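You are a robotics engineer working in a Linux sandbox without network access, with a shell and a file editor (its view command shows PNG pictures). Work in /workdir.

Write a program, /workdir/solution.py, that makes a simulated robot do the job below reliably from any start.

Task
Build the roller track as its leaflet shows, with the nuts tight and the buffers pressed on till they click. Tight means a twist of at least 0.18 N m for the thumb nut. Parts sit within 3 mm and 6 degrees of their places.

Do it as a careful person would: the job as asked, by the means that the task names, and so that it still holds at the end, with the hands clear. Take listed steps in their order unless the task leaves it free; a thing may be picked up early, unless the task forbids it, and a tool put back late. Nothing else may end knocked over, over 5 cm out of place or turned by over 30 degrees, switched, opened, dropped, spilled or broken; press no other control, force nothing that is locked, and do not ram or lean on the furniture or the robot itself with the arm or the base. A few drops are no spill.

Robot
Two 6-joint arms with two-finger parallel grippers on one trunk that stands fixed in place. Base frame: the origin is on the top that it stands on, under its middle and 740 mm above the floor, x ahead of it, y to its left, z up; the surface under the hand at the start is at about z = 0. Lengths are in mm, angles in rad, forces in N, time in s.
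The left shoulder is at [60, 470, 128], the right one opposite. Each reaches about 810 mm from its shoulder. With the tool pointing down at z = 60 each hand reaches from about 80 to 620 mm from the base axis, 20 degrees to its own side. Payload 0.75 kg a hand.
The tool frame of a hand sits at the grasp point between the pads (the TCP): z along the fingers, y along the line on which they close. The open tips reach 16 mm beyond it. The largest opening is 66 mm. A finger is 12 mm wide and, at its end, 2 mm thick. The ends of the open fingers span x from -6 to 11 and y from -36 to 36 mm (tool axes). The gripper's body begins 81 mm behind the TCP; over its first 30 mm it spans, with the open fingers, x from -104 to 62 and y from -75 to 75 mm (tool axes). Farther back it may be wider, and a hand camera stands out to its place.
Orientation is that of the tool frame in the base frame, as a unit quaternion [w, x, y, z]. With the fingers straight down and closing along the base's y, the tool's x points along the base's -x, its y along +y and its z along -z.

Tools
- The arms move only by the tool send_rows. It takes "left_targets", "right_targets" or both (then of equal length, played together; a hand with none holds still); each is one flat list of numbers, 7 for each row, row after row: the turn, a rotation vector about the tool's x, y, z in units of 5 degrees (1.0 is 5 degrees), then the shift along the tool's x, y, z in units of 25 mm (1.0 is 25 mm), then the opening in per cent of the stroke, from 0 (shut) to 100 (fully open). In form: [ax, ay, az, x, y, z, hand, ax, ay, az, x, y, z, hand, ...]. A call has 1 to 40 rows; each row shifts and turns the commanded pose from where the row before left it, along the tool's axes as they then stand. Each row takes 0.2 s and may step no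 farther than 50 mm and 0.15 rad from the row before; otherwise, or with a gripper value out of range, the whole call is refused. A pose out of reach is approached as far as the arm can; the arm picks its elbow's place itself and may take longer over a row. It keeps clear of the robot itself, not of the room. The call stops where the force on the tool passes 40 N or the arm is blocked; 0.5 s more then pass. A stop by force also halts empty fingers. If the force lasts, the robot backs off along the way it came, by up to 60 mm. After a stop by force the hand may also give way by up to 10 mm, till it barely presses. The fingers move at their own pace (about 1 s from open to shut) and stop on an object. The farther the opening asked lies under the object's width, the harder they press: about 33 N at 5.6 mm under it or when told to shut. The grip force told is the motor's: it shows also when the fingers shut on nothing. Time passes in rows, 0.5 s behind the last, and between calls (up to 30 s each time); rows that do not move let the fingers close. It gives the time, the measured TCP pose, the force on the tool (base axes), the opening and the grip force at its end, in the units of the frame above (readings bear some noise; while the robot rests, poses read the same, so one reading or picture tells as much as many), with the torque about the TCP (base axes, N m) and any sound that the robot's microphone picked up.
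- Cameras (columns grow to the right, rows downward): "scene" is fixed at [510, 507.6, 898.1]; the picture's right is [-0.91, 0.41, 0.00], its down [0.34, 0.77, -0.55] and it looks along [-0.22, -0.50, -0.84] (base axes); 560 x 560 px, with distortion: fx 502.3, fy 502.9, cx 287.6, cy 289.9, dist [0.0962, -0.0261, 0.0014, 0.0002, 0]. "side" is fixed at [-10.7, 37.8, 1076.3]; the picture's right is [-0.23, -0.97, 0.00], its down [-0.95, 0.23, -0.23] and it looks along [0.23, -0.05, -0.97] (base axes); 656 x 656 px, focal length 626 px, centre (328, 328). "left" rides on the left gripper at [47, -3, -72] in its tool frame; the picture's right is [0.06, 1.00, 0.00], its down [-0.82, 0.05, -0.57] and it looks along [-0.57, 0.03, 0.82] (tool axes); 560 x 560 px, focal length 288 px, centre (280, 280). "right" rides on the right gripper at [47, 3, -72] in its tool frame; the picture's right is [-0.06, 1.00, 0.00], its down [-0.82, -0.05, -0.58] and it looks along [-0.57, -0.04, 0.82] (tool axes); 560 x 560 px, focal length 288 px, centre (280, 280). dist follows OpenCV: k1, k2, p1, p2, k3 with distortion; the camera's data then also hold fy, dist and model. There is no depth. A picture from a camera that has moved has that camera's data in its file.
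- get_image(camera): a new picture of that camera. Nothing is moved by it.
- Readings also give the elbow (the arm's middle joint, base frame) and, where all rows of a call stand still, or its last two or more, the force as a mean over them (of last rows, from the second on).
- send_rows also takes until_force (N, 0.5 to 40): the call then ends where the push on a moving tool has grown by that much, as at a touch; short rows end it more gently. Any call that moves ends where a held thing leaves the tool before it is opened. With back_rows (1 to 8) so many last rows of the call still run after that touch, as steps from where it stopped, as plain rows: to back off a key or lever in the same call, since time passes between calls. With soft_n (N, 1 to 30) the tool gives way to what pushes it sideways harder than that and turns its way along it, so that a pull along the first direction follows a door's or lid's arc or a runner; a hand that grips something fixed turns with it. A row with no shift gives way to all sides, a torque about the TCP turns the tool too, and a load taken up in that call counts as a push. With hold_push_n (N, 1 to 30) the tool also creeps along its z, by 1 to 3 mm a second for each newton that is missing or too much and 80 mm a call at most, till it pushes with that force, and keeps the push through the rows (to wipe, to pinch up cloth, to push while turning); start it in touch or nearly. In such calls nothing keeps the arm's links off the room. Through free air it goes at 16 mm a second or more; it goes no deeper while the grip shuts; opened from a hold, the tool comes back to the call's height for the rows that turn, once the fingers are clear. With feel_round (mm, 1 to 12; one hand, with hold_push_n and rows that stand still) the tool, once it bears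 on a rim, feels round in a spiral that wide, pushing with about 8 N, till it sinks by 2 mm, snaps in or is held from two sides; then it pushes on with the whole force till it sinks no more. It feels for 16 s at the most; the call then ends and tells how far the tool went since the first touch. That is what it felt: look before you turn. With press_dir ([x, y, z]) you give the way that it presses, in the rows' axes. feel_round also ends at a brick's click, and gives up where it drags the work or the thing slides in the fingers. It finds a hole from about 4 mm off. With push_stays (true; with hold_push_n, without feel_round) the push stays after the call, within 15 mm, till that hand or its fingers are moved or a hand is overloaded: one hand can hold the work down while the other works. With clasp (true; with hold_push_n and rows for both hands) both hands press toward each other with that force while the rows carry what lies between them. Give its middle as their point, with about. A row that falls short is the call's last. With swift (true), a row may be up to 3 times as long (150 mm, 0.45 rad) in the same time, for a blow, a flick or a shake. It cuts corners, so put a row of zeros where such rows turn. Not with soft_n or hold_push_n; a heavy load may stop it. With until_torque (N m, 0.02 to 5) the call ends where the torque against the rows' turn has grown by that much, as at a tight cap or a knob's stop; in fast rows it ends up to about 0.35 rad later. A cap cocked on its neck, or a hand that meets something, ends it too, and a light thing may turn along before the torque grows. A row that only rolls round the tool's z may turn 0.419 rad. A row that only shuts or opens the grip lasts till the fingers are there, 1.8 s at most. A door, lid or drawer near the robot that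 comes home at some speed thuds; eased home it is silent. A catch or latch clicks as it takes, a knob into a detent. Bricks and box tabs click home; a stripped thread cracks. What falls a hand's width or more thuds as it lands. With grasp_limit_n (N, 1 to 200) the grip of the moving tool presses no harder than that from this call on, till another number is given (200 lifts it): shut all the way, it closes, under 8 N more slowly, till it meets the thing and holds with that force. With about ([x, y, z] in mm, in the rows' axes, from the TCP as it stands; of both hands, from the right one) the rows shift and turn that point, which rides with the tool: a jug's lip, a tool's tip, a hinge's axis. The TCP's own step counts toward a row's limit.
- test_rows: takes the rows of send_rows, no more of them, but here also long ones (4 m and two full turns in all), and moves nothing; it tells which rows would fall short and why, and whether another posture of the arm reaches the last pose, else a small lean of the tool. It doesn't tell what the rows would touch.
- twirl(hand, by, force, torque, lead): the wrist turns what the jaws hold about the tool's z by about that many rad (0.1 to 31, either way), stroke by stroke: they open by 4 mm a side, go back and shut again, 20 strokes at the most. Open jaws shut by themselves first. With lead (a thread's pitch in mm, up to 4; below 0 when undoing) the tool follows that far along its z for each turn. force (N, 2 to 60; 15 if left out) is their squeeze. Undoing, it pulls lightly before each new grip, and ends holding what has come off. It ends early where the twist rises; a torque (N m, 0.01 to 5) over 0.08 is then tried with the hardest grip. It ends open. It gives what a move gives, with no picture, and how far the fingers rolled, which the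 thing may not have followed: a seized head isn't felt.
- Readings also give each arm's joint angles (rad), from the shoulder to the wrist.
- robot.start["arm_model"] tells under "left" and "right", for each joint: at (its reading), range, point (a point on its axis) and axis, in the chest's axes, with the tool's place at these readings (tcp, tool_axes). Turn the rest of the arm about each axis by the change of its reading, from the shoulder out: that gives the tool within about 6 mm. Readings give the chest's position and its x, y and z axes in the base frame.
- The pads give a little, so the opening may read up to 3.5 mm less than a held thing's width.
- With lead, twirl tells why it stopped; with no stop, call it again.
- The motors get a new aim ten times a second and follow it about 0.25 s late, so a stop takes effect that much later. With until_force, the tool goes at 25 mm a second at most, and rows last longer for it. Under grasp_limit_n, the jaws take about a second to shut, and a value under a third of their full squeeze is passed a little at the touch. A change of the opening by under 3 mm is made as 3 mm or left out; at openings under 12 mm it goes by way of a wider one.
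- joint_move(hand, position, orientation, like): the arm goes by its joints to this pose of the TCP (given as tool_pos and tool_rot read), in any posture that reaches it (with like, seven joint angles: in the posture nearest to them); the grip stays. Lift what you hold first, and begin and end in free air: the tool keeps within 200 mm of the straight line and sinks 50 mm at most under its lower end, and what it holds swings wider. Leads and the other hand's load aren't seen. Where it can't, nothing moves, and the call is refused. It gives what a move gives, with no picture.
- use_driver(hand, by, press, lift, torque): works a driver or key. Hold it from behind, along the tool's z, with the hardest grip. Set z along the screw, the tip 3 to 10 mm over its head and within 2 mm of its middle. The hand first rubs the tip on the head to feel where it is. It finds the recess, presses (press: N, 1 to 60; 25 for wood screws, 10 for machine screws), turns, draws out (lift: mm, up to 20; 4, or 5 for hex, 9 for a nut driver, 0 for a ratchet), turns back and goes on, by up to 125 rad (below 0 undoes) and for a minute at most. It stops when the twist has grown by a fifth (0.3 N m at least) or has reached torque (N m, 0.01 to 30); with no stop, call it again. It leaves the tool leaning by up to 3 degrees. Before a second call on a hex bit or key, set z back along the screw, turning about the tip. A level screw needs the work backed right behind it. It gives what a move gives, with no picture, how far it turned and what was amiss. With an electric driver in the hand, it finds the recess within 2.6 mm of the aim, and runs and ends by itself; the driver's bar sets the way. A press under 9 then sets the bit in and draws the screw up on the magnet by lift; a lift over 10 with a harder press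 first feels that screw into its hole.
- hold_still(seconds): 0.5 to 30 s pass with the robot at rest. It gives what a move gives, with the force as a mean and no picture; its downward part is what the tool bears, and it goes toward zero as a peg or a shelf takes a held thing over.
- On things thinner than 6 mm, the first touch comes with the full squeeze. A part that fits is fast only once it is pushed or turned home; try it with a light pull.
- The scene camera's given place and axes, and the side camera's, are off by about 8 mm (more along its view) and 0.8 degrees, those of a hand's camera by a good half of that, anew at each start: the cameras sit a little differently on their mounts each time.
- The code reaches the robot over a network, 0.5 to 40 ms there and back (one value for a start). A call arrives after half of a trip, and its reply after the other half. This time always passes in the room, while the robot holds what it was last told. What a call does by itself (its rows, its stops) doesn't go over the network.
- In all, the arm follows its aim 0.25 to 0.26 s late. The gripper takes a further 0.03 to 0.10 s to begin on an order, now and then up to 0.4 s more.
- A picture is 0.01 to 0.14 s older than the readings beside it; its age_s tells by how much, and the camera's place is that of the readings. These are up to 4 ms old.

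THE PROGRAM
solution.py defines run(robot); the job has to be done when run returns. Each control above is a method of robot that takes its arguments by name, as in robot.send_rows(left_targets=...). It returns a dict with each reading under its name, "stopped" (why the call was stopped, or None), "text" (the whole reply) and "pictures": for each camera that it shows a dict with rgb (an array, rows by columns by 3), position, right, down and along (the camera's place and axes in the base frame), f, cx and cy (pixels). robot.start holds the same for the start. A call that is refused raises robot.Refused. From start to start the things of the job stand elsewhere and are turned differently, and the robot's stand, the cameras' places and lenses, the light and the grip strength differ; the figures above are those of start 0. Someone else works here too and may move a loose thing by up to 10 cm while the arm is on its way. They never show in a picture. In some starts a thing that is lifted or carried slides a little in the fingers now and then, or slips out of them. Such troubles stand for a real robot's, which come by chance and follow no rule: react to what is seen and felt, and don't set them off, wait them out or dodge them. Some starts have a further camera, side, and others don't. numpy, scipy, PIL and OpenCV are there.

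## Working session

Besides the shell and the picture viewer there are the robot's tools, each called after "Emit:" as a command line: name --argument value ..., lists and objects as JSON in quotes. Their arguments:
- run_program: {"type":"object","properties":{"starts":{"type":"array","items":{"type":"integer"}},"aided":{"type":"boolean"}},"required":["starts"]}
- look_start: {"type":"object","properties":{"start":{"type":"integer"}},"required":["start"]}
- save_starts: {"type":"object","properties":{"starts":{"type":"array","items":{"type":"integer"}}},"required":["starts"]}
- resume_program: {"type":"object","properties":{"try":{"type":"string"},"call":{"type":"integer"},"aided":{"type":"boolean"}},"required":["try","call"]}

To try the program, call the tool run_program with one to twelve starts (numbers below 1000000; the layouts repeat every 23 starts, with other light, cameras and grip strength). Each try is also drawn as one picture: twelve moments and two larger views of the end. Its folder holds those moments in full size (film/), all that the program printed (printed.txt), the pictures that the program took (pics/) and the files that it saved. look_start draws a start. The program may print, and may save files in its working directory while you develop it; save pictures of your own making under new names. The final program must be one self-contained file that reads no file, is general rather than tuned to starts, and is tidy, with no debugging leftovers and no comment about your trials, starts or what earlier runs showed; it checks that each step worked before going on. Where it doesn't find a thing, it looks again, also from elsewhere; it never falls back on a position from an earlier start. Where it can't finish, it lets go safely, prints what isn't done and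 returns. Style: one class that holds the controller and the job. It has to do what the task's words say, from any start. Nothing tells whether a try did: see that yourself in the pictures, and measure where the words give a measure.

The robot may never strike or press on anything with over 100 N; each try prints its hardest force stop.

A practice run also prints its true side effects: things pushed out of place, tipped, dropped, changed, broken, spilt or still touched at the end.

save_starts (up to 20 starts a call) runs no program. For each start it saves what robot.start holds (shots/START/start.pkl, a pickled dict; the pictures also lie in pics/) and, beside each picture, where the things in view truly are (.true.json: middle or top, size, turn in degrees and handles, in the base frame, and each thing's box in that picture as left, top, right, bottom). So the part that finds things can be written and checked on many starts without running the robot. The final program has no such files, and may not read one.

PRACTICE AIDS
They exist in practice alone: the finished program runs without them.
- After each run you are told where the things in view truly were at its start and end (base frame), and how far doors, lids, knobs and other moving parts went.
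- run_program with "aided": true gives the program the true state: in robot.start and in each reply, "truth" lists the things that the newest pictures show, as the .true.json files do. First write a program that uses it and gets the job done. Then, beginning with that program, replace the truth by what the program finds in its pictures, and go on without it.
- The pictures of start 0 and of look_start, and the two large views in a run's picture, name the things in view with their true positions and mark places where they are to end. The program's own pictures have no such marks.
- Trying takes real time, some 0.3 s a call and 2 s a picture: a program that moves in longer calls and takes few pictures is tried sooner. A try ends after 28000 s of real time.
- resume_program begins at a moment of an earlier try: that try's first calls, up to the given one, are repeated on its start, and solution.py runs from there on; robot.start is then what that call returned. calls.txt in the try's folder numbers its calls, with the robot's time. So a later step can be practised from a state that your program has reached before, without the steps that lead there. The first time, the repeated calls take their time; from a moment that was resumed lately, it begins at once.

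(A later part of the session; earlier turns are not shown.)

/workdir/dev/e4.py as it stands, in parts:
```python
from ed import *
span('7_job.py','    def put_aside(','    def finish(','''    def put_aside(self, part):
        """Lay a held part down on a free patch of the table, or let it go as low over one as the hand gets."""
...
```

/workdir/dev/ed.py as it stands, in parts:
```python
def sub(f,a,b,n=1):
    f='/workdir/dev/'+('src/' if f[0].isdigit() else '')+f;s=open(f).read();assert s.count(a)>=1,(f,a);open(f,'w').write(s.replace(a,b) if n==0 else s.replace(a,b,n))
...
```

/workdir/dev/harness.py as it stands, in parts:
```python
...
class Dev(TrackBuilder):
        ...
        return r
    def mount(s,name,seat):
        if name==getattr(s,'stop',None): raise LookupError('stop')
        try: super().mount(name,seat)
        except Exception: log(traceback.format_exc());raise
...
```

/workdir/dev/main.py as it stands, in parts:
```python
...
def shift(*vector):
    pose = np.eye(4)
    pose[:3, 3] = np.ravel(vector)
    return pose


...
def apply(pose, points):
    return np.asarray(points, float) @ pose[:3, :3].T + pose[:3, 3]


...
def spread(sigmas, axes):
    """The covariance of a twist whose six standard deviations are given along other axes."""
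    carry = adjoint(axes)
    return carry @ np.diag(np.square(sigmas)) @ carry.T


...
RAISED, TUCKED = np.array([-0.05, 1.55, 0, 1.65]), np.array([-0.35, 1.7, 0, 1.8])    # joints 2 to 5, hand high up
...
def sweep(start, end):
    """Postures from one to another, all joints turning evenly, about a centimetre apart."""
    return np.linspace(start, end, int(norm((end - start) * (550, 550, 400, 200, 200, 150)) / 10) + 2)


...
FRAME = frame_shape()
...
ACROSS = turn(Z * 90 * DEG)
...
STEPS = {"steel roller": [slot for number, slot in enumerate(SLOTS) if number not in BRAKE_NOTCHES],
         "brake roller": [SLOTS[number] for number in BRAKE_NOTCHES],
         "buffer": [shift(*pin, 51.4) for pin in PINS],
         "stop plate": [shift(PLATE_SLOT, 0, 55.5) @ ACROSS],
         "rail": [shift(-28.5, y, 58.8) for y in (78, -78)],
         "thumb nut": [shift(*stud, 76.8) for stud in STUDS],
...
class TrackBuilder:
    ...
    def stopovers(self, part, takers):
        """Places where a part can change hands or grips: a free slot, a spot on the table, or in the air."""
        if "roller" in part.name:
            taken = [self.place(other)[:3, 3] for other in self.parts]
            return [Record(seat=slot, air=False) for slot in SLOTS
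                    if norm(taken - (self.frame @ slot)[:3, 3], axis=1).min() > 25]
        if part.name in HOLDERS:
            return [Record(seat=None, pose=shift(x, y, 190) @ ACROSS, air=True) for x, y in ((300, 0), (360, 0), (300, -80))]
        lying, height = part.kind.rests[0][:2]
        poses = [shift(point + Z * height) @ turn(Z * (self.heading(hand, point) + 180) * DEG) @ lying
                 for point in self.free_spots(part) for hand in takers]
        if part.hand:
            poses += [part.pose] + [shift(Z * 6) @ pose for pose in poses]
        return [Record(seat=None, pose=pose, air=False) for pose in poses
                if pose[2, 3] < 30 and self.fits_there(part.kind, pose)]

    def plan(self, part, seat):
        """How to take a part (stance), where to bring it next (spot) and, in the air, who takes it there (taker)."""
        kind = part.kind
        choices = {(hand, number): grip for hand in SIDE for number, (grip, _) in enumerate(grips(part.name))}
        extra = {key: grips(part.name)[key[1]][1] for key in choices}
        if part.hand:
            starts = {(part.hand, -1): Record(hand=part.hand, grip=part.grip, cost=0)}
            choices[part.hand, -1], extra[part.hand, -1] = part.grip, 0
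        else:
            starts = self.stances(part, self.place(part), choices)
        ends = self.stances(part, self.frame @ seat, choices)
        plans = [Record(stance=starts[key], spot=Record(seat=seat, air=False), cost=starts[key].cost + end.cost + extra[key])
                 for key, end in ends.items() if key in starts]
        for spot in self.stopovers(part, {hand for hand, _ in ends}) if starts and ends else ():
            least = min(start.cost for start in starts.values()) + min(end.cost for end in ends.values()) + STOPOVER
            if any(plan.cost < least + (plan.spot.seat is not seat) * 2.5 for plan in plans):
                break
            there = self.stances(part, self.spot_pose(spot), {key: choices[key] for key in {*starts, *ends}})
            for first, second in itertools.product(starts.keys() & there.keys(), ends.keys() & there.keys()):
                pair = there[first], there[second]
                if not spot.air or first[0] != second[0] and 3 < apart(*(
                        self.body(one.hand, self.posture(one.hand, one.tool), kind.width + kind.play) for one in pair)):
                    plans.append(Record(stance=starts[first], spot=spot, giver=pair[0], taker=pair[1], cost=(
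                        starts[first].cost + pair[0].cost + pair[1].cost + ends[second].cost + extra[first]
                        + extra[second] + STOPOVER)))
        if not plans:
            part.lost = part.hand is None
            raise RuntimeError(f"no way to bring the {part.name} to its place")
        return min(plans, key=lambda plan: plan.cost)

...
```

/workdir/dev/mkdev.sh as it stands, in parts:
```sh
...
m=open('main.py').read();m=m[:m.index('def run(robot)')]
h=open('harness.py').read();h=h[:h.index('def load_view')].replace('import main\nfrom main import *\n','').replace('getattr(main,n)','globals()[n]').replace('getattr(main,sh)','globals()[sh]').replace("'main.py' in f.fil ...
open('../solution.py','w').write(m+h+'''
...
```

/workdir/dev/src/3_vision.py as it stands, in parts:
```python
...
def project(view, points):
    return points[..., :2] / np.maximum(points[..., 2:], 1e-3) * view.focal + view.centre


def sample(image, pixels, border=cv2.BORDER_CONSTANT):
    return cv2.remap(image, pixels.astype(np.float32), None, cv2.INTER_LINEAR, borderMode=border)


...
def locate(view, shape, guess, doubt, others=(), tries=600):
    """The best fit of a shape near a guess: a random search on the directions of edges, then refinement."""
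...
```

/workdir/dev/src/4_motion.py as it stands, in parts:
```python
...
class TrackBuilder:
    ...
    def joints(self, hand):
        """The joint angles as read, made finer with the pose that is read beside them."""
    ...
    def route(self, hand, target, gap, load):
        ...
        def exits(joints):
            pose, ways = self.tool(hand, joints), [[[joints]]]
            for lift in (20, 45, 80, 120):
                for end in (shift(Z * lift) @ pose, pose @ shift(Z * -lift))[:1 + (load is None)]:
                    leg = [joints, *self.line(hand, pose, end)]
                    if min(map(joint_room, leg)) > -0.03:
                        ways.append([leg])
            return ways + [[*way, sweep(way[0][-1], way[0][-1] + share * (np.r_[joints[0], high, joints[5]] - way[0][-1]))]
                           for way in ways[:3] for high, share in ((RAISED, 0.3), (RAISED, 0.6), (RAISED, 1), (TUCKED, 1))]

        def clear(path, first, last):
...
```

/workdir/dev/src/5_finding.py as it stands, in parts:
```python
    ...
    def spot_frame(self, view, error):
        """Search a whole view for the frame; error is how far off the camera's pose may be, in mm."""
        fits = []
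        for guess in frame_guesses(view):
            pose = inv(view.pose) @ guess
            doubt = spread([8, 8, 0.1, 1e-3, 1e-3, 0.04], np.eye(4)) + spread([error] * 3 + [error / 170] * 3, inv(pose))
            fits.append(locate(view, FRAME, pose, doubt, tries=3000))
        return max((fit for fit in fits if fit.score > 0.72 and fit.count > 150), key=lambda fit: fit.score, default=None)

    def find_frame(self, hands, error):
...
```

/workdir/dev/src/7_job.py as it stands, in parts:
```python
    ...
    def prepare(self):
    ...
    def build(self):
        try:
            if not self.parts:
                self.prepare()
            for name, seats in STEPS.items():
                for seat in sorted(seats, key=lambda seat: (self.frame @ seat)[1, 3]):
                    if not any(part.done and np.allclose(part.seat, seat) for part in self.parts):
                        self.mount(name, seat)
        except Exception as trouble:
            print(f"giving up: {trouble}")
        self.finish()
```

```bash
cd /workdir/dev; cat src/1_geometry.py src/2_shapes.py
```

```text
"""Build the roller track in the leaflet's order: rollers, buffers, stop plate, rails, thumb nuts, flag.

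The arms are first calibrated on pictures of the track's frame. Each part is then found by its colour, measured by
fitting its edges, carried by whichever arm reaches (with a stop on the way where one grip won't do), set in and
checked in a new picture. Lengths are in mm and angles in rad; a pose is a 4 x 4 matrix.
"""
import contextlib
import functools
import itertools
from types import SimpleNamespace as Record

import cv2
import numpy as np
from numpy.linalg import inv, norm
from scipy.spatial.distance import cdist
from scipy.spatial.transform import Rotation

X, Y, Z = np.eye(3)
DEG = np.pi / 180


# ------------------------------------------------------------------------------------------------ rigid motions

def shift(*vector):
    pose = np.eye(4)
    pose[:3, 3] = np.ravel(vector)
    return pose


def turn(vector):
    pose = np.eye(4)
    pose[:3, :3] = cv2.Rodrigues(np.asarray(vector, float))[0]
    return pose


def twist(six):
    """The pose for a shift and a rotation vector."""
    return shift(six[:3]) @ turn(six[3:])


def untwist(pose):
    return np.r_[pose[:3, 3], Rotation.from_matrix(pose[:3, :3]).as_rotvec()]


def apply(pose, points):
    return np.asarray(points, float) @ pose[:3, :3].T + pose[:3, 3]


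def adjoint(pose):
    """Carries a small twist from a pose's own axes into those of its parent."""
    out = np.kron(np.eye(2), pose[:3, :3])
    out[:3, 3:] = np.cross(pose[:3, 3], pose[:3, :3].T).T
    return out


def spread(sigmas, axes):
    """The covariance of a twist whose six standard deviations are given along other axes."""
    carry = adjoint(axes)
    return carry @ np.diag(np.square(sigmas)) @ carry.T


def facing(pose):
    """A pose's rotation alone."""
    return shift(-pose[:3, 3]) @ pose


def upright(pose):
    """The pose on the table with the same place and heading."""
    return shift(*pose[:2, 3], 0) @ turn(Z * np.arctan2(pose[1, 0], pose[0, 0]))


def offset(one, other):
    """How far two poses are apart, counting a degree as a millimetre."""
    return norm(untwist(inv(one) @ other) * (1, 1, 1, 57, 57, 57))


def between(start, end, share):
    return shift((end[:3, 3] - start[:3, 3]) * share) @ start @ turn(untwist(inv(start) @ end)[3:] * share)


# ------------------------------------------------------------------------------------------------------ the arms

DOWN = np.diag([-1., 1, -1, 1])
SIDE = {"left": -1, "right": 1}
OTHER = {"left": "right", "right": "left"}
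SHOULDER = {"left": np.array([60., 470, 128]), "right": np.array([60., -470, 128])}
UPPER_ARM, FOREARM, HAND = np.array([59.5, 0, 300]), 300., 199.7
JOINT_LOW = np.array([-2.9, -0.44, 0.55, -2.9, 0.25, -2.97])
JOINT_HIGH = np.array([2.9, 1.17, 2.95, 2.9, 2.13, 2.97])
RAISED, TUCKED = np.array([-0.05, 1.55, 0, 1.65]), np.array([-0.35, 1.7, 0, 1.8])    # joints 2 to 5, hand high up
PLAY = np.array([2.8, 18, 7.5, 2, 3.5, 3]) * 1e-3      # how far friction lets each joint trail its aim
SAG = np.array([0, -2, -1, 0, 0, 0]) * 1e-3            # the middle of that play
HIGH = SAG - PLAY * (0, 0.7, 0.7, 0, 0, 0)             # a lead under which the arm trails above its way, not below
LAST_JOINT = np.eye(6)[5]
STROKE = 66.
PAD = np.array([4., 0, 8])                             # the middle of the pads, in the tool's axes
CAMERA = {"left": shift(50.5, -2, -78) @ turn(np.array([-28, -26.5, 83.5]) * DEG),
          "right": shift(51.5, 3, -77.5) @ turn(np.array([-26.8, -28.8, 90.5]) * DEG)}


def chain(hand, joints):
    """The tool's pose at these joint angles, with each joint's axis and a point on it."""
    side = SIDE[hand]
    pose, axes, points = shift(SHOULDER[hand]), [], []
    for axis, angle, link in zip((side * Z, Y, Y, side * Z, Y, side * Z), joints,
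                                 (0 * Z, UPPER_ARM, FOREARM * Z, 0 * Z, 0 * Z, HAND * Z)):
        axes.append(pose[:3, :3] @ axis)
        points.append(pose[:3, 3])
        pose = pose @ turn(axis * angle) @ shift(link)
    return pose, np.array(axes), np.array(points)


def forward(hand, joints):
    return chain(hand, joints)[0]


def jacobian(hand, joints, point=(0, 0, 0)):
    pose, axes, points = chain(hand, joints)
    return np.vstack([np.cross(axes, apply(pose, point) - points).T, axes.T])


def inverse(hand, pose):
    """The joint angles for a pose, elbow up; out of reach the arm comes out stretched."""
    side, upper = SIDE[hand], norm(UPPER_ARM)
    wrist = pose[:3, 3] - pose[:3, 2] * HAND - SHOULDER[hand]
    heading, kink = np.arctan2(wrist[1], wrist[0]), np.arctan2(UPPER_ARM[0], UPPER_ARM[2])
    bend = np.arccos(min(1, max(-1, (wrist @ wrist - upper ** 2 - FOREARM ** 2) / (2 * upper * FOREARM))))
    lean = (np.arctan2(np.hypot(*wrist[:2]), wrist[2])
            - np.arctan2(FOREARM * np.sin(bend), upper + FOREARM * np.cos(bend)))
    rest = turn(-Y * (lean + bend)) @ turn(-Z * heading) @ pose
    return np.array([side * heading, lean - kink, bend + kink, side * np.arctan2(rest[1, 2], rest[0, 2]),
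                     np.arctan2(np.hypot(*rest[:2, 2]), rest[2, 2]), side * np.arctan2(rest[2, 1], -rest[2, 0])])


def joint_room(joints):
    """How far the joints are from the nearest end of their working range."""
    return min((joints - JOINT_LOW).min(), (JOINT_HIGH - joints).min())


@functools.lru_cache(None)
def gripper_balls(gap):
    """Balls (x, y, z, radius) in the tool's axes that cover the gripper; those of its body include a margin."""
    balls = []
    for z in (16, 12, 8, 3, -3, -10, -18, -27, -37, -46, -55, -64):
        back, front, inner, outer = (np.interp(-z, (-16, 37, 52, 73), ends) for ends in
                                     ((-1.5, -22, -29, -23), (9, 20, 27, 25), (0, 5.5, 7, 7), (2.4, 25, 31, 32)))
        balls += [(x, side * (gap / 2 + y), z, (16 - z) / 20) for side in (1, -1) for y in (inner, outer)
                  for x in np.linspace(back, front, 3 if z > -5 else 5)]
    balls += [(x, y, -87, 20) for x in (-18, 14) for y in np.linspace(-60, 60, 7)]
    balls += [(55, 0, -85, 16), (36, 0, -86, 10), (-50, 0, -122, 18), (-12, 0, -120, 36), (-10, 0, -160, 45)]
    balls += [(x, y, z, 20) for x, z in ((-78, -118), (-100, -106), (-104, -122)) for y in (-14, 14)]
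    return np.array(balls + [(0, 0, -HAND, 48)])


def finger_outline(gap):
    """Sharp edges of the two fingers, by which a hand's camera finds its own place."""
    lines = []
    for side in (1, -1):
        front, back, root, low, high = (np.array((x, side * (gap / 2 + y), z)) for x, y, z in (
            (9, -0.05, 15.5), (-1.43, -0.1, 15.97), (-26.14, 6.82, -51.7), (8.54, 2.26, 14.8), (19.03, 24.84, -37)))
        lines += [(front, back, 8), (back, root, 40),
                  (low + (high - low) * 0.03, low + (high - low) * (0.9 if gap > 45 else 0.7), 30)]
    return solid(lines)


def finger_hulls(gap):
    """Corners of convex pieces that hide what lies behind the fingers."""
    blade = [(9, 0, 16), (-1.5, 0, 16), (9, 2.4, 16), (-1.5, 2.4, 16),
             (-27, 6.8, -52), (-27, 30, -52), (19.5, 25, -37), (18.5, 5.5, -37)]
    root = [(x, y, z) for x, z in ((19, -37), (25, -42), (28, -52), (24, -78), (-22, -78), (-26, -55))
            for y in (6.5, 33)]
    return [(np.array(piece) + Y * gap / 2) * (1, side, 1) for piece in (blade, root) for side in (1, -1)]


def apart(balls, others):
    """The least distance between two sets of balls."""
    return (cdist(balls[:, :3], others[:, :3]) - balls[:, 3:] - others[:, 3]).min()


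def sweep(start, end):
    """Postures from one to another, all joints turning evenly, about a centimetre apart."""
    return np.linspace(start, end, int(norm((end - start) * (550, 550, 400, 200, 200, 150)) / 10) + 2)


def paced(hand, postures):
    """The postures of a leg at which rows end: gently at both ends, and within a row's limits."""
    poses = [forward(hand, joints) for joints in postures]
    steps = [untwist(inv(one) @ two) for one, two in zip(poses, poses[1:])]
    rows = np.cumsum([0] + [max(norm(step[:3]) / 40, norm(step[3:]) / 0.135, 1e-6) for step in steps])
    if rows[-1] < 0.01:
        return []
    marks = np.cumsum([0.5] + [1] * int(rows[-1]) + [0.5, 0.2])
    return np.transpose([np.interp(marks / marks[-1] * rows[-1], rows, angles) for angles in np.transpose(postures)])


# -------------------------------------------------------------------------------------------------------- shapes

def solid(lines=(), rings=(), boxes=(), drums=(), fillet=None):
    """A shape: edges to look for in pictures, and the boxes and drums that it fills.

    A line is (from, to, points), a ring (axis, middle, radius, points), a box two opposite corners and a drum
    (axis, middle, radius, half length, points on each line of its outline). An axis is 0, 1 or 2.
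    A fillet (height and radius of its middle line, own radius, points) rounds the top of a drum about z.
    """
    points, ways = [np.zeros((0, 3))], [np.zeros((0, 3))]
    for start, end, count in lines:
        way = np.subtract(end, start)
        points.append(start + np.outer(np.arange(1, count + 1) / (count + 1), way))
        ways.append(np.tile(way / norm(way), (count, 1)))
    for axis, middle, radius, count in rings:
        angles, plane = np.arange(count) * 2 * np.pi / count, np.delete(np.eye(3), axis, 0)
        points.append(middle + radius * np.c_[np.cos(angles), np.sin(angles)] @ plane)
        ways.append(np.c_[-np.sin(angles), np.cos(angles)] @ plane)
    boxes = np.sort(np.reshape(boxes, (-1, 2, 3)).astype(float), 1)
    corners = [*boxes.reshape(-1, 3), np.zeros(3)]
    for axis, middle, radius, half, _ in drums:
        size = np.where(np.arange(3) == axis, half, radius)
        corners += [middle - size, middle + size]
    return Record(points=np.vstack(points), ways=np.vstack(ways), boxes=boxes, drums=drums, fillet=fillet,
                  low=np.min(corners, 0), high=np.max(corners, 0))


def joined(pieces):
    """One shape made of posed shapes that are turned by right angles only."""
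    drums = [(int(abs(pose[:3, axis]).argmax()), apply(pose, middle), *rest)
             for shape, pose in pieces for axis, middle, *rest in shape.drums]
    whole = solid(boxes=np.vstack([apply(pose, shape.boxes) for shape, pose in pieces]), drums=drums)
    whole.points = np.vstack([apply(pose, shape.points) for shape, pose in pieces])
    whole.ways = np.vstack([shape.ways @ pose[:3, :3].T for shape, pose in pieces])
    return whole


def grown(shape, by):
    return solid(boxes=shape.boxes + [[-by], [by]],
                 drums=[(axis, middle, radius + by, half + by, 0) for axis, middle, radius, half, _ in shape.drums])


def box_lines(low, high, counts):
    """The twelve edges of a box, with so many points on those along x, y and z."""
    lines = []
    for corner in itertools.product(*zip(low, high)):
        lines += [(corner, np.where(np.arange(3) == axis, high, corner), counts[axis])
                  for axis in range(3) if corner[axis] == low[axis]]
    return lines


def distance(shape, points, far=90.):
    """How far points (in the shape's axes) lie outside it; values above far are lower bounds."""
    def outside(excess):
        return norm(np.maximum(excess, 0), axis=-1) + np.minimum(excess.max(-1), 0)

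    out = outside(np.maximum(shape.low - points, points - shape.high))
    near = out < far
    if near.any():
        points = points[near]
        gaps = [outside(np.maximum(shape.boxes[:, :1] - points, points - shape.boxes[:, 1:]))]
        for axis, middle, radius, half, _ in shape.drums:
            local = points - middle
            gaps.append(outside(np.c_[norm(np.delete(local, axis, 1), axis=1) - radius, abs(local[:, axis]) - half]))
        out[near] = np.vstack(gaps).min(0)
    return out


def hidden(shape, points, eye, grow):
    """Which points the shape, grown by so much, hides from the eye."""
    rays = eye - points
    rays[abs(rays) < 1e-9] = 1e-9
    first = (shape.boxes[:, 0] - grow - points[:, None]) / rays[:, None]
    last = (shape.boxes[:, 1] + grow - points[:, None]) / rays[:, None]
    out = (np.minimum(first, last).max(2).clip(0) < np.maximum(first, last).min(2).clip(None, 1)).any(1)
    for axis, middle, radius, half, _ in shape.drums:
        local = points - middle
        across, way = np.delete(local, axis, 1), np.delete(rays, axis, 1)
        length = (way ** 2).sum(1)
        nearest = -(across * way).sum(1) / length
        chord = np.sqrt((nearest ** 2 - ((across ** 2).sum(1) - (radius + grow) ** 2) / length).clip(0))
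        ends = np.sort([(end * (half + grow) - local[:, axis]) / rays[:, axis] for end in (-1, 1)], 0)
        out |= np.maximum(ends[0], nearest - chord).clip(0) < np.minimum(ends[1], nearest + chord).clip(None, 1)
    return out


# The frame's axes: x toward the buffer end, the flag's socket at +y, z up from the table.
FRAME_TOP = 49.8
NOTCHES = 86.6 - 46.04 * np.arange(6)
BRAKE_NOTCHES = (0, 3)
STUDS = [(x, y) for y in (78, -78) for x in (63.57, -120.56)]
PINS = [(131.63, 32), (131.63, -32)]
PLATE_SLOT = 154.69
SOCKET = ((117.5, 72.4, FRAME_TOP), (137.85, 85.8, 71.6))


def frame_shape():
    end, top = 168.5, FRAME_TOP
    lines, rings, boxes, drums = box_lines(*SOCKET, (4, 4, 4)), [], [SOCKET], []
    cuts = [(x, 5.7, 4.37, 39.2) for x in NOTCHES[::-1]] + [(PLATE_SLOT, 4.7, 3.24, 16.5)]
    for side in (1, -1):
        inner, joint, outer = side * 65, side * 76, side * 87
        lines += [((-end, y, z), (end, y, z), count) for y, z, count in ((outer, top, 60), (outer, 0, 12))]
        for x in (end, -end):
            lines += [((x, outer, top), (x, inner, top), 8)] + [((x, y, 0), (x, y, top), 5) for y in (inner, outer)]
        boxes.append(((-end, joint, 0), (end, outer, top)))
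        x = -end
        for middle, mouth, half, floor in cuts:
            lines += [((x, inner, top), (middle - mouth, inner, top), 8),
                      ((middle - half, inner, floor), (middle + half, inner, floor), 2)]
            for wall in (-1, 1):
                lines += [((middle + wall * mouth, inner, top), (middle + wall * mouth, joint, top), 3),
                          ((middle + wall * half, inner, floor), (middle + wall * half, inner, top - 3), 2)]
            boxes += [((x, inner, 0), (middle - mouth, joint, top)),
                      ((middle - mouth, inner, 0), (middle + mouth, joint, floor))]
            x = middle + mouth
        lines.append(((x, inner, top), (end, inner, top), 2))
        boxes.append(((x, inner, 0), (end, joint, top)))
    for places, foot, tip, radius in ((STUDS, top, 76, 2.97), (PINS, 31.4, 47.9, 2.85)):
        drums += [(2, (x, y, (foot + tip - 1.5) / 2), 3.92, (tip - 1.5 - foot) / 2, 6) for x, y in places]
        rings += [(2, (x, y, tip), radius, 10) for x, y in places]
    for near, far, height in ((148.5, 114.9, 31.4), (16.3, -23.3, 19.5), (-123.8, -163.4, 19.5)):
        boxes.append(((near, -65, 0), (far, 65, height)))
        lines += [((x, -65, height), (x, 65, height), 25) for x in (near, far)]
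        lines += [((near, y, height), (far, y, height), 8) for y in (-65, 65)]
    return solid(lines, rings, boxes, drums)


def roller_shape():
    rings = [(0, side * x * X, radius, count) for side in (1, -1)
             for x, radius, count in ((59.4, 13.8, 24), (62.9, 12.3, 16))]
    return solid(rings=rings, drums=[(0, 0 * X, 14, 59.4, 20), (0, 0 * X, 12.3, 62.9, 0), (0, 0 * X, 4, 74.5, 0)])


def rail_shape():
    box = (-136, -11, -9), (136, 11, 9)
    return solid(box_lines(*box, (30, 6, 3)), [(2, (x, 0, 9), 4.5, 12) for x in (-92.07, 92.07)], [box])


def plate_shape():
    lines = [((-71, y, z), (71, y, z), 20) for y in (-3, 3) for z in (-39, 39)]
    lines += [((x, y, -35), (x, y, 35), 12) for y in (-3, 3) for x in (-75, 75)]
    return solid(lines, boxes=[((-75, -3, -39), (75, 3, 39))])


def flag_shape():
    head, stem = ((-23, -2.5, 16), (23, 2.5, 60)), ((-6, -2.5, -60), (6, 2.5, 16))
    return solid(box_lines(*head, (10, 1, 8)) + box_lines(*stem, (2, 0, 12)), boxes=[head, stem])


def nut_shape():
    return solid(rings=[(2, 9 * Z, 13.07, 24), (2, -5 * Z, 13.07, 16), (2, 9 * Z, 4.25, 20)],
                 drums=[(2, 2 * Z, 13.07, 7, 3), (2, 0 * Z, 8, 9, 0)])


def buffer_shape():
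    return solid(rings=[(2, -19.9 * Z, 10.7, 32)], drums=[(2, -1.7 * Z, 10.7, 18.2, 10), (2, 0 * Z, 7.3, 19.9, 0)],
                 fillet=(16.5, 7.3, 3.4, 40))


def grid(*ranges):
    return np.array(list(itertools.product(*ranges)), float)


def spins(axis, count):
    return [turn(axis * 2 * np.pi * k / count) for k in range(count)]


def roller_kind(colour, count):
    return Record(
        shape=roller_shape(), colour=colour, count=count, width=28, play=9, lift=26, depth=11, loose=0, leeway=2.5,
        skin=grid(range(-50, 51, 10), [0], [0]),
        balls=np.r_[grid(range(-50, 51, 10), [0], [0], [14]), grid((-70, 70), [0], [0], [4])],
        alike=[flip @ spin for flip in spins(Z, 2) for spin in spins(X, 48)],
        holds=[(0, 0, 4, 7, 0)], tilts=(0, 12, 24),
        rests=[(np.eye(4), 22, (120, 28), (22,))], falls=[(np.eye(4), 14, (120, 28), (14,))])


# For each kind of part, in axes at its middle:
#   width, play  what the fingers close on, and how much wider they open to go round it
#   lift, depth  how far above its place it is free to travel, and how far it goes into its place
#   loose        how far above its place it rests till it is pressed or screwed on
#   leeway       how far from its place it may seem in a picture when it is there
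#   skin, balls  points that show its colour, and balls that cover it
#   alike        turns that leave it looking the same
#   holds, tilts which point (x, z) may be held at which point (x, z) of the tool at what cost, and at what angles
#   rests        how it may lie: turn, height, size of its outline from above, heights at which it fills that outline
KINDS = {
    "steel roller": roller_kind("grey", 4),
    "brake roller": roller_kind("orange", 2),
    "buffer": Record(
        shape=buffer_shape(), colour="black", count=2, width=22, play=10, lift=30, depth=16.5, loose=5, leeway=2.5,
        skin=grid([-4, 4], [-4, 4], [-14, 0, 14]), balls=grid([0], [0], (-9, 0, 9), [12]),
        alike=spins(Z, 24), holds=[(0, 7, 4, 10, 0), (0, 7, 4, 12.5, 1.2), (0, 0, 4, 13, 1.5), (0, -7, 4, 12.5, 2)],
        tilts=(0, 15, 30, 38, 45, 52, 60, 75, 90, 105, 120),
        rests=[(turn(Y * 90 * DEG), 11, (40, 22), (11,))], falls=[(np.eye(4), 20, (22, 22), (4, 36))]),
    "stop plate": Record(
        shape=plate_shape(), colour="red", count=1, width=6, play=16, lift=48, depth=33.5, loose=0, leeway=2.5,
        skin=grid(range(-66, 67, 12), [0], (-10, 10, 30)), balls=grid(range(-70, 71, 14), [0], range(-35, 36, 14), [4]),
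        alike=spins(Z, 2), holds=[(0, 26, 4, 8, 0), (-30, 28, 4, 8, 0.6), (30, 28, 4, 8, 0.6)], tilts=(0, 15, 30, 42),
        rests=[(np.eye(4), 45, (150, 6), (30, 80))], falls=[]),
    "rail": Record(
        shape=rail_shape(), colour="yellow", count=2, width=22, play=11, lift=40, depth=26.2, loose=0, leeway=5,
        skin=grid(range(-130, 131, 20), (-6, 6), [8]), balls=grid(range(-126, 127, 14), [0], [2], [11]),
        alike=spins(Z, 2), holds=[(0, 3, 4, 8, 0), (0, 4, 4, 10, 0.5)], tilts=(0, 10, 20, 30, 40),
        rests=[(np.eye(4), 9, (272, 22), (2, 17))], falls=[]),
    "thumb nut": Record(
        shape=nut_shape(), colour="yellow", count=4, width=26.5, play=11, lift=24, depth=8.7, loose=6.8, leeway=3,
        skin=grid((-7, 7), (-7, 7), (3, 8)), balls=grid([0], [0], [4], [13]),
        alike=spins(Z, 24), holds=[(0, 3.5, 1.5, 8, 0)], tilts=(0, 12, 24, 36),
        rests=[(np.eye(4), 9, (26, 26), (6, 17))], falls=[]),
    "flag": Record(
        shape=flag_shape(), colour="blue", count=1, width=5, play=16, lift=36, depth=21.8, loose=0, leeway=2.5,
        skin=np.r_[grid(range(-18, 19, 6), [0], [59]), grid([0], [0], (-10, 5))],
        balls=np.r_[grid((-18, 0, 18), [0], (21, 38, 55), [6]), grid([0], [0], range(-54, 15, 10), [6])],
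        alike=spins(Z, 2), holds=[(0, 40, 4, 8, 0), (0, 2, 4, 8, 0.3)], tilts=(0, 15, 30, 45, 55),
        rests=[(np.eye(4), 66, (46, 5), heights) for heights in ((86, 122), (118, 125))], falls=[]),
}
FRAME = frame_shape()
ROLLER_SIDES = solid(drums=[(*drum[:4], drum[4] // 2) for drum in roller_shape().drums])
ACROSS = turn(Z * 90 * DEG)
SLOTS = [shift(x, 0, 43.2) @ ACROSS for x in NOTCHES]
STEPS = {"steel roller": [slot for number, slot in enumerate(SLOTS) if number not in BRAKE_NOTCHES],
         "brake roller": [SLOTS[number] for number in BRAKE_NOTCHES],
         "buffer": [shift(*pin, 51.4) for pin in PINS],
         "stop plate": [shift(PLATE_SLOT, 0, 55.5) @ ACROSS],
         "rail": [shift(-28.5, y, 58.8) for y in (78, -78)],
         "thumb nut": [shift(*stud, 76.8) for stud in STUDS],
         "flag": [shift(127.7, 79.1, 109.8)]}
LEAFLET = solid(box_lines((0, -215, 0), (1, 215, 305), (0, 40, 30)), boxes=[((0, -215, 0), (4, 215, 305))])
LEAFLET_LEAN = turn(Y * 28.6 * DEG)
TRAY = solid(boxes=[((-81, -135, 0), (81, 135, 6)), ((65, -135, 0), (81, 135, 26)), ((-65, -135, 0), (-81, 135, 26))])
HOLDERS = {"stop plate": solid(boxes=[((-50, -28, -45), (50, 28, -23)), ((-90, -28, -45), (90, 28, -39))]),
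           "flag": solid(boxes=[((-13, -9.5, -66), (13, 9.5, -40)), ((-20, -28, -66), (20, 28, -60))])}
ROBOT = solid(boxes=[((-z / 3.1, -14, z - 20), (40 - z / 3.1, 14, z + 20)) for z in range(110, 620, 40)],
              drums=[(2, (0, y, half), radius, half, 0) for y, radius, half in (
                  (0, 48, 23), (0, 35, 48), (470, 111, 6), (470, 70, 60), (-470, 111, 6), (-470, 70, 60))])

STANDOFF = shift(0, 0, -60)      # from a grip back to where the hand looks at the part
NUDGES = [(0, 0), (0, 0), (1.3, 0), (-1.3, 0), (0, 1.3), (0, -1.3)]
LOOKOUTS = np.array([(440, 70), (420, 290), (240, 270), (120, -60), (130, -230), (290, -250), (450, -80), (480, -260),
                     (620, -400), (460, -430), (400, -530), (290, -430)], float)
RUNNING_GRIP, HARD_GRIP = 12, 200      # N; the first lets the fingers slip before a thread can come to harm
TIGHT = 0.28                     # N m at the wrist: the 0.18 that are asked for, the joint's friction and a margin
NUT_HOLD = shift(0, 0, 11.5) @ DOWN     # a nut's pose in the tool's axes while it is turned
RAIL_CANTS = (0, 8, -8, 15, -15)       # degrees by which the fingers may roll a rail that lies close to something
END_OVER = turn(Y * np.pi)
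STOPOVER = 3.                    # what changing hands or grips costs in a plan


def new_part(name, pose):
    """A part lies at a pose, or in a seat of the frame, or is in a hand with a grip, or is lost."""
    return Record(name=name, kind=KINDS[name], pose=pose, seat=None, hand=None, grip=None, lost=False, done=False,
                  holder=(HOLDERS[name], pose) if name in HOLDERS else None, mishaps=0, evidence=0.)


def carried(pose, balls):
    return np.c_[apply(pose, balls[:, :3]), balls[:, 3]]


@functools.lru_cache(None)
def grips(name):
    """The ways to hold a kind of part: its pose in the tool's axes, and a cost."""
    kind, found = KINDS[name], []
    body = gripper_balls(0)[gripper_balls(0)[:, 2] < -70]
    tilts = sorted({way * tilt for tilt in kind.tilts for way in (1, -1)})
    for (x, z, pad_x, pad_z, cost), tilt in itertools.product(kind.holds, tilts):
        grip = shift(pad_x, 0, pad_z) @ DOWN @ turn(Y * tilt * DEG) @ shift(-x, 0, -z)
        if apart(body, carried(grip, kind.balls)) > 0:
            found.append((grip, cost))
    return found


def walls(right, ahead):
    return solid(boxes=[((-500, right - 200, 0), (1000, right, 900)), ((ahead, -900, 0), (ahead + 200, 900, 900))])
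```

```bash
cd /workdir/dev; cat src/3_vision.py; awk 'length>120 {print FILENAME": "FNR}' src/*.py
```

```text
# -------------------------------------------------------------------------------------------------------- vision

def make_view(picture, camera, gap, wood):
    """Prepare a hand camera's picture, given the camera's pose on the tool, the fingers' gap and the table's hue."""
    rgb = picture["rgb"].astype(np.float32)
    level = np.median(rgb[::8, ::8].sum(2)) / 3 + 10
    soft = cv2.GaussianBlur(np.log(rgb + 0.25 * level), (0, 0), 0.7)
    dx, dy = cv2.Sobel(soft, -1, 1, 0) / 8, cv2.Sobel(soft, -1, 0, 1) / 8
    tensor = np.dstack([(dx * dx - dy * dy).sum(2), 2 * (dx * dy).sum(2), (dx * dx + dy * dy).sum(2)])
    tensor = cv2.GaussianBlur(tensor, (0, 0), 0.9)
    view = Record(image=cv2.GaussianBlur(rgb / level, (0, 0), 0.6), slopes=tensor[..., :2] / (tensor[..., 2:] + 9e-4),
                  focal=picture["f"], centre=np.array([picture["cx"], picture["cy"]]) - 0.5)
    view.wood, view.colours = colours(rgb, wood)
    gripper = np.zeros(rgb.shape[:2], np.uint8)
    gripper[-35:] = 1
    for hull in finger_hulls(gap) if gap is not None else ():
        cv2.fillConvexPoly(gripper, cv2.convexHull(project(view, apply(inv(camera), hull)).astype(np.int32)), 1)
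    view.free = cv2.dilate(gripper, np.ones((7, 7), np.uint8)) == 0
    return view


def colours(rgb, wood):
    """The hue of the table's wood, found anew if it is None, and a mask for each colour, judged against it."""
    red, green, blue = np.log(cv2.GaussianBlur(rgb, (0, 0), 0.8) + 3).transpose(2, 0, 1)
    red, blue = red - green, blue - green
    if wood is None:
        brown = (abs(red - 0.25) < 0.2) & (abs(blue + 0.42) < 0.25) & (green > 3.6)
        wood = [np.median(plane[brown]) for plane in (red, green, blue)] if brown.mean() > 0.05 else (0.22, 4.4, -0.35)
    red, blue = red - wood[0], blue - wood[2]
    cool = blue - red
    table = (abs(cool) < 0.2) & (abs(red) < 0.12) & (green > wood[1] - 0.9)
    light = green - (np.median(green[table]) if table.mean() > 0.05 else wood[1])
    return wood, {"yellow": (blue < -0.38) & (red < 0.18 - 0.2 * blue), "orange": (blue < -0.3) & (red > 0.3),
                  "red": (red > 0.5) & (blue > -0.4), "blue": cool > 0.9, "slate": (cool > 0.5) & (light > -1.3),
                  "black": (light < -0.75) & (cool > 0.2) | (light < -1.3),
                  "grey": (cool > 0.27) & (cool < 1) & (light > -0.75),
                  "white": (cool > 0.27) & (cool < 0.85) & (light > -0.25), "wood": table}


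def project(view, points):
    return points[..., :2] / np.maximum(points[..., 2:], 1e-3) * view.focal + view.centre


def sample(image, pixels, border=cv2.BORDER_CONSTANT):
    return cv2.remap(image, pixels.astype(np.float32), None, cv2.INTER_LINEAR, borderMode=border)


def lookup(mask, pixels):
    """A mask's values at pixels; False at the picture's border and beyond."""
    index = np.rint(pixels.clip(0, len(mask) - 1)).astype(int)
    return mask[index[..., 1], index[..., 0]] & (index.min(-1) >= 3) & (index.max(-1) < len(mask) - 3)


def in_sight(view, points, others):
    """Which points, in the camera's axes, are in the picture and hidden neither by the fingers nor by others."""
    seen = (points[:, 2] > 15) & lookup(view.free, project(view, points))
    for shape, pose in others:
        back = inv(pose)
        seen[seen] = ~hidden(shape, apply(back, points[seen]), back[:3, 3], 0.8)
    return seen


def visible_edges(view, shape, pose, others):
    """The edge points that show when the shape has this pose in the camera's axes, with their pixels, their
    normals in the picture and how a twist of the shape moves them along those normals."""
    eye = inv(pose)[:3, 3]
    points, ways = [shape.points], [shape.ways]
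    for axis, middle, radius, half, count in shape.drums:
        along = np.eye(3)[axis]
        toward = (eye - middle) * (1 - along)
        near = min(radius / norm(toward), 1)
        toward = toward / norm(toward)
        for side in (1, -1) if count else ():
            rim = middle + radius * (near * toward + side * np.sqrt(1 - near ** 2) * np.cross(along, toward))
            points.append(rim + np.outer(np.linspace(-half, half, count + 2)[1:-1], along))
            ways.append(np.tile(along, (count, 1)))
    if shape.fillet:
        height, radius, rounding, count = shape.fillet
        out = np.array([spin[:3, 0] for spin in spins(Z, count)])
        slope = np.arctan((radius - out @ eye) / (eye[2] - height))
        out, slope = out[slope > 0], slope[slope > 0, None]
        points.append(out * (radius + rounding * np.cos(slope)) + Z * (height + rounding * np.sin(slope)))
        ways.append(np.cross(Z, out))
    points, ways = np.vstack(points), np.vstack(ways)
    placed = apply(pose, points)
    pixels = project(view, placed)
    tangents = project(view, apply(pose, points + 0.1 * ways)) - pixels
    lengths = norm(tangents, axis=1)
    keep = lengths * placed[:, 2] > 0.025 * view.focal
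    keep[keep] = in_sight(view, placed[keep], others)
    keep[keep] = ~hidden(shape, points[keep], eye, -0.25)
    points, placed, normals = points[keep], placed[keep], tangents[keep, ::-1] * (1, -1) / lengths[keep, None]
    pull = np.c_[normals, -(normals * placed[:, :2]).sum(1) / placed[:, 2]] * view.focal / placed[:, 2:] @ pose[:3, :3]
    return Record(points=points, pixels=pixels[keep], normals=normals, motion=np.c_[pull, np.cross(points, pull)])


def edge_offsets(view, edges, reach):
    """Along each normal, where the three strongest edges of the picture lie and how much they count."""
    steps = np.arange(-reach - 1.5, reach + 1.6, 0.5)
    pixels = edges.pixels[:, None] + steps[:, None] * edges.normals[:, None]
    along = edges.normals[:, None, ::-1] * (1, -1)
    profile = sum(sample(view.image, pixels + along * k, cv2.BORDER_REPLICATE) for k in (-1, 0, 1)) / 3
    change = norm(profile[:, 2:] - profile[:, :-2], axis=2)
    before, here, after = change[:, :-2], change[:, 1:-1], change[:, 2:]
    peak = (here > before) & (here >= after) & lookup(view.free, pixels[:, 2:-2])
    offsets = steps[2:-2] + peak * 0.25 * (before - after) / np.minimum(before - 2 * here + after, -1e-9)
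    strength = peak * here / (norm(profile[:, 2:-2], axis=2) + 0.4)
    best = np.argsort(-strength, 1)[:, :3]
    strength, offsets = np.take_along_axis(strength, best, 1), np.take_along_axis(offsets, best, 1)
    return offsets, strength ** 2 / (strength ** 2 + 0.025 ** 2) * np.sqrt(strength / (strength[:, :1] + 1e-9))


def refine(view, shape, guess, doubt, start, others=(), rounds=((5, 2.5), (3, 1.2), (2, 0.7))):
    """Pull a shape's edges from a start onto those of the picture, held by a guess with the covariance doubt.

    The fit's score is the share of edges that are found; ends is that share among those that lie across its x.
    """
    fit = nothing = Record(pose=start, score=0., ends=0., count=0, information=np.zeros((6, 6)))
    hold = inv(doubt)
    for reach, width in rounds:
        edges = visible_edges(view, shape, fit.pose, others)
        if len(edges.points) < 6:
            return nothing
        offsets, strength = edge_offsets(view, edges, reach)
        step, drift, scale = np.zeros(6), untwist(inv(guess) @ fit.pose), max(width, 1) ** -2
        for _ in range(6):
            weights = strength * np.exp(-0.5 * ((offsets - (edges.motion @ step)[:, None]) / width) ** 2)
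            weights = weights / (weights.sum(1, keepdims=True) + 0.25) * scale
            information = (edges.motion.T * weights.sum(1)) @ edges.motion
            step = np.linalg.solve(information + hold, edges.motion.T @ (weights * offsets).sum(1) - hold @ drift)
        hits = (strength * np.exp(-0.5 * (offsets - (edges.motion @ step)[:, None]) ** 2)).max(1)
        crosswise = (edges.motion[:, 0] / norm(edges.motion[:, :3], axis=1)) ** 2
        fit = Record(pose=fit.pose @ twist(step), score=hits.mean(), count=len(hits), information=information,
                     ends=(hits @ crosswise + 0.5) / (crosswise.sum() + 0.5))
    return fit


def locate(view, shape, guess, doubt, others=(), tries=600):
    """The best fit of a shape near a guess: a random search on the directions of edges, then refinement."""
    edges, random = visible_edges(view, shape, guess, others), np.random.default_rng(0)
    if len(edges.points) < 6:
        return refine(view, shape, guess, doubt, guess, others)
    chosen = random.permutation(len(edges.points))[:240]
    across, down = edges.normals[chosen].T
    wanted, root = np.c_[across ** 2 - down ** 2, 2 * across * down].astype(np.float32), np.linalg.cholesky(doubt)
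    variances, axes = np.linalg.eigh(2 * root.T @ edges.motion.T @ edges.motion @ root / len(edges.points))
    reach, root, slopes = np.sqrt(variances.clip(1e-9)), root @ axes, view.slopes * view.free[..., None]

    def merit(trials, blur):
        twists = trials.reshape(-1, 6) @ root.T
        turned = edges.points[chosen] @ Rotation.from_rotvec(twists[:, 3:]).as_matrix().transpose(0, 2, 1)
        found = sample(cv2.GaussianBlur(slopes, (0, 0), blur), project(view, apply(guess, turned + twists[:, None, :3])))
        return (found * wanted).sum(2).mean(1).reshape(trials.shape[:-1]) * np.exp(-(trials ** 2).sum(-1) / 150)

    blur = float(np.clip(reach.max() / 5, 1, 4))
    trials = random.normal(size=(tries, 6))
    trials, best = trials[np.argsort(-merit(trials, blur))], []
    while len(trials) and len(best) < 20:
        best.append(trials[0])
        trials = trials[norm((trials - trials[0]) * reach, axis=1) > 1.5 * blur]
    best = np.array(best)
    for width in np.maximum(blur * np.array([1, 0.8, 0.6, 0.5, 0.3, 0.3]), 0.7):
        trials = best[:, None] + random.normal(size=(len(best), 40, 6)) * np.minimum(0.5, 0.7 * width / reach)
        trials[:, 0] = best
        merits = merit(trials, width)
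        best = trials[np.arange(len(best)), merits.argmax(1)][np.argsort(-merits.max(1))[:max(3, len(best) * 3 // 4)]]
    fits = [refine(view, shape, guess, doubt, guess @ twist(root @ trial), others) for trial in (np.zeros(6), *best)]
    return max(fits, key=lambda fit: fit.score * min(fit.count, len(edges.points) * 0.8)
               * np.exp(-norm(np.linalg.solve(root, untwist(inv(guess) @ fit.pose))) ** 2 / 300))


def relocate(view, shape, guess, doubt, others):
    """Like locate, but a shape is also found that has plainly moved farther than the doubt allows, or lengthwise."""
    near, far = locate(view, shape, guess, doubt, others), locate(view, shape, guess, 16 * doubt, others, 2500)
    best = far if far.score > near.score + 0.04 and far.count > 0.7 * near.count else near
    if shape.high[0] > 50 and (best.ends < 0.6 or best is far):
        slid = [locate(view, shape, start @ shift(x, 0, 0), 2 * doubt + np.diag([100, 0, 0, 0, 0, 0]), others)
                for start in (guess, far.pose) for x in range(-100, 101, 20)]
        best = max([best] + [fit for fit in slid if fit.ends > 0.7 and fit.count > 0.7 * best.count],
                   key=lambda fit: fit.score)
    return best


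def colour_share(view, kind, pose, others):
    """The share of a part's visible skin that has its colour, at this pose in the camera's axes."""
    points = apply(pose, kind.skin)
    points = points[in_sight(view, points, others)]
    return lookup(view.colours[kind.colour], project(view, points)).mean() if len(points) > 1 else 0.


def hole_evidence(view, pose, others):
    """How plainly a view shows that a buffer at this pose has its hole in the end where it should be, from -1 to 1."""
    eye = inv(pose)[:3, 3]
    face, circle = 20 * np.sign(eye[2]) * Z, np.array([spin[:3, 0] for spin in spins(Z, 16)])
    points = apply(pose, [circle * radius + face for radius in (1, 2.2, 6, 7.2)]).reshape(-1, 3)
    if not in_sight(view, points, others).all():
        return 0.
    middle, rim = sample(view.image, project(view, points).reshape(2, -1, 2)).sum(2).mean(1) + 0.02
    slant, span = abs(eye[2] - face[2]) / norm(eye - face), norm(eye - face)
    return (np.clip((0.7 - middle / rim) / 0.25, -1, 1) * -np.sign(eye[2]) * np.clip((slant - 0.3) / 0.3, 0, 1)
            * min(1, 250 / span) ** 2)


MAP_CORNER, MAP_STEP = np.array([-80., -760]), 2.
MAP = np.stack(np.meshgrid(np.arange(440), np.arange(640)), -1) * MAP_STEP + MAP_CORNER


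def from_above(view, colour, heights):
    """Maps of the table: where something of this colour may stand at all these heights, and what the view covers."""
    filled = covered = cv2.circle(np.zeros(MAP.shape[:2], np.uint8),
                                  ((view.pose[:2, 3] - MAP_CORNER) / MAP_STEP).astype(int).tolist(),
                                  int(1.5 * view.pose[2, 3] / MAP_STEP), 1, -1) > 0
    lens = np.c_[np.eye(3, 2) * view.focal, [*view.centre, 1]] @ inv(view.pose)[:3]
    masks = np.dstack([view.colours[colour], view.free]).astype(np.float32)
    for height in heights:
        plane = lens @ np.c_[np.eye(4, 2) * MAP_STEP, [*MAP_CORNER, height, 1]]
        seen = cv2.warpPerspective(masks, plane, MAP.shape[1::-1], flags=cv2.INTER_LINEAR | cv2.WARP_INVERSE_MAP)
        filled, covered = filled & (seen[..., 0] > 0.4), covered & (seen[..., 1] > 0.9)
    return filled & covered, covered


def blobs(filled, size):
    """Poses on the table for the patches of a map that could be all or most of an outline of this size."""
    poses = []
    filled = cv2.morphologyEx(filled.astype(np.uint8), cv2.MORPH_OPEN, np.ones((1 + size[1] // 14 * 2,) * 2, np.uint8)
                              ) if size[0] > 100 else filled.astype(np.uint8)
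    for contour in cv2.findContours(filled, cv2.RETR_EXTERNAL, cv2.CHAIN_APPROX_SIMPLE)[0]:
        middle, sides, angle = cv2.minAreaRect(contour)
        width, length = (np.sort(sides) + 1) * MAP_STEP
        if 0.55 * size[0] < length < 1.15 * size[0] + 12 and 0.4 * size[1] < width < 1.5 * size[1] + 8:
            heading = turn(Z * (angle + 90 * (sides[0] < sides[1])) * DEG)
            pose, missing = shift(*(MAP_CORNER + np.array(middle) * MAP_STEP), 0) @ heading, (size[0] - length) / 2
            poses += [pose @ shift(x, 0, 0) for x in ((-missing, missing) if missing > 8 else (0,))]
    return poses


def frame_guesses(view, count=4):
    """Where the frame may be, from its three slate crossbars with bare wood between them."""
    slate, wood = (from_above(view, colour, (20,))[0][::2, ::2].astype(np.float32) for colour in ("slate", "wood"))
    step, found = 2 * MAP_STEP, []
    x, y = np.meshgrid(*[np.arange(-46, 47) * step] * 2)
    for angle in np.arange(0, 180, 4) * DEG:
        along, across = x * np.cos(angle) + y * np.sin(angle), y * np.cos(angle) - x * np.sin(angle)
        inside = (abs(across) < 62) & (abs(along) < 156)
        bars = inside & ((abs(along) < 18) | (abs(along) > 120))
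        match = cv2.filter2D(slate - wood, -1, (2. * bars - 1. * (inside & ~bars)).astype(np.float32),
                             borderType=cv2.BORDER_CONSTANT)
        _, best, _, place = cv2.minMaxLoc(match)
        found.append((best, shift(*(MAP_CORNER + np.array(place) * step), 0) @ turn(Z * angle)))
    poses = []
    for _, pose in sorted(found, key=lambda entry: -entry[0]):
        if all(norm(pose[:, 3] - other[:, 3]) > 25 or abs(pose[:, 0] @ other[:, 0]) < 0.98 for other in poses):
            poses.append(pose)
    return [pose @ flip @ shift(4.7, 0, 0) for pose in poses[:count] for flip in spins(Z, 2)]


src/3_vision.py: 152
src/4_motion.py: 211
src/4_motion.py: 212
src/5_finding.py: 74
src/5_finding.py: 76
src/6_planning.py: 65
src/6_planning.py: 85
```

```bash
cd /workdir/dev; cp -r src src_c8; cat > /tmp/e1.py <<'E'
from ed import *
sub('3_vision.py','''        found = sample(cv2.GaussianBlur(slopes, (0, 0), blur), project(view, apply(guess, turned + twists[:, None, :3])))
''','''        pixels = project(view, apply(guess, turned + twists[:, None, :3]))
        found = sample(cv2.GaussianBlur(slopes, (0, 0), blur), pixels)
''')
sub('3_vision.py','''    poses = []
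    filled = cv2.morphologyEx(filled.astype(np.uint8), cv2.MORPH_OPEN, np.ones((1 + size[1] // 14 * 2,) * 2, np.uint8)
                              ) if size[0] > 100 else filled.astype(np.uint8)
''','''    poses, filled = [], filled.astype(np.uint8)
    if size[0] > 100:
        filled = cv2.morphologyEx(filled, cv2.MORPH_OPEN, np.ones((1 + size[1] // 14 * 2,) * 2, np.uint8))
''')
sub('4_motion.py','''            return ways + [[*way, sweep(way[0][-1], way[0][-1] + share * (np.r_[joints[0], high, joints[5]] - way[0][-1]))]
                           for way in ways[:3] for high, share in ((RAISED, 0.3), (RAISED, 0.6), (RAISED, 1), (TUCKED, 1))]
''','''            for leg, in ways[:3]:
                for high, share in ((RAISED, 0.3), (RAISED, 0.6), (RAISED, 1), (TUCKED, 1)):
                    ways.append([leg, sweep(leg[-1], leg[-1] + share * (np.r_[joints[0], high, joints[5]] - leg[-1]))])
            return ways
''')
sub('5_finding.py','''            doubt = spread([8, 8, 0.1, 1e-3, 1e-3, 0.04], np.eye(4)) + spread([error] * 3 + [error / 170] * 3, inv(pose))
            fits.append(locate(view, FRAME, pose, doubt, tries=3000))
        return max((fit for fit in fits if fit.score > 0.72 and fit.count > 150), key=lambda fit: fit.score, default=None)
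''','''            doubt = (spread([8, 8, 0.1, 1e-3, 1e-3, 0.04], np.eye(4))
                     + spread([error] * 3 + [error / 170] * 3, inv(pose)))
            fits.append(locate(view, FRAME, pose, doubt, tries=3000))
        fits = [fit for fit in fits if fit.score > 0.72 and fit.count > 150]
        return max(fits, key=lambda fit: fit.score, default=None)
''')
sub('6_planning.py','''            return [Record(seat=None, pose=shift(x, y, 190) @ ACROSS, air=True) for x, y in ((300, 0), (360, 0), (300, -80))]
''','''            return [Record(seat=None, pose=shift(x, y, 190) @ ACROSS, air=True)
                    for x, y in ((300, 0), (360, 0), (300, -80))]
''')
sub('6_planning.py','''        plans = [Record(stance=starts[key], spot=Record(seat=seat, air=False), cost=starts[key].cost + end.cost + extra[key])
                 for key, end in ends.items() if key in starts]
''','''        plans = [Record(stance=starts[key], spot=Record(seat=seat, air=False),
                        cost=starts[key].cost + end.cost + extra[key]) for key, end in ends.items() if key in starts]
''')
sub('7_job.py','''            if not self.parts:
                self.prepare()
            for name, seats in STEPS.items():
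                for seat in sorted(seats, key=lambda seat: (self.frame @ seat)[1, 3]):
                    if not any(part.done and np.allclose(part.seat, seat) for part in self.parts):
                        self.mount(name, seat)
''','''            self.prepare()
            for name, seats in STEPS.items():
                for seat in sorted(seats, key=lambda seat: (self.frame @ seat)[1, 3]):
                    self.mount(name, seat)
''')
E
PYTHONPATH=. python /tmp/e1.py
python - <<'E'
h=open('harness.py').read()
h=h.replace('''    def mount(s,name,seat):
''','''    def prepare(s):
        if not s.parts: super().prepare()
    def mount(s,name,seat):
        if any(p.done and np.allclose(p.seat,seat) for p in s.parts): return
''')
open('harness.py','w').write(h)
E
sh mkdev.sh; awk 'length>120' main.py; tail -12 main.py; cat wrapper.py; for s in 117 119 121 122 128 129 133 134 135 136 137; do echo -n "$s:$((s%23)) "; done
```

```text
    def build(self):
        try:
            self.prepare()
            for name, seats in STEPS.items():
                for seat in sorted(seats, key=lambda seat: (self.frame @ seat)[1, 3]):
                    self.mount(name, seat)
        except Exception as trouble:
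            print(f"giving up: {trouble}")
        self.finish()

def run(robot):
    TrackBuilder(robot).build()
import sys; sys.path.insert(0,'/workdir/dev')
from harness import *
def run(robot):
    b=Dev(Proxy(robot))
    try:
        import json
        r=json.load(open('/workdir/dev/resume.json'))
        if r and robot.start['time']>0:
            b.restore(pickle.load(open(f'/workdir/runs/{r[0]}/ck/{r[1]}.pkl','rb')));b.robot.n=r[1];b.stop=(r+[None])[2]
        b.build();b.checkpoint('end')
    except Exception: log(traceback.format_exc());b.checkpoint('failed');print('failed')
117:2 119:4 121:6 122:7 128:13 129:14 133:18 134:19 135:20 136:21 137:22 
```

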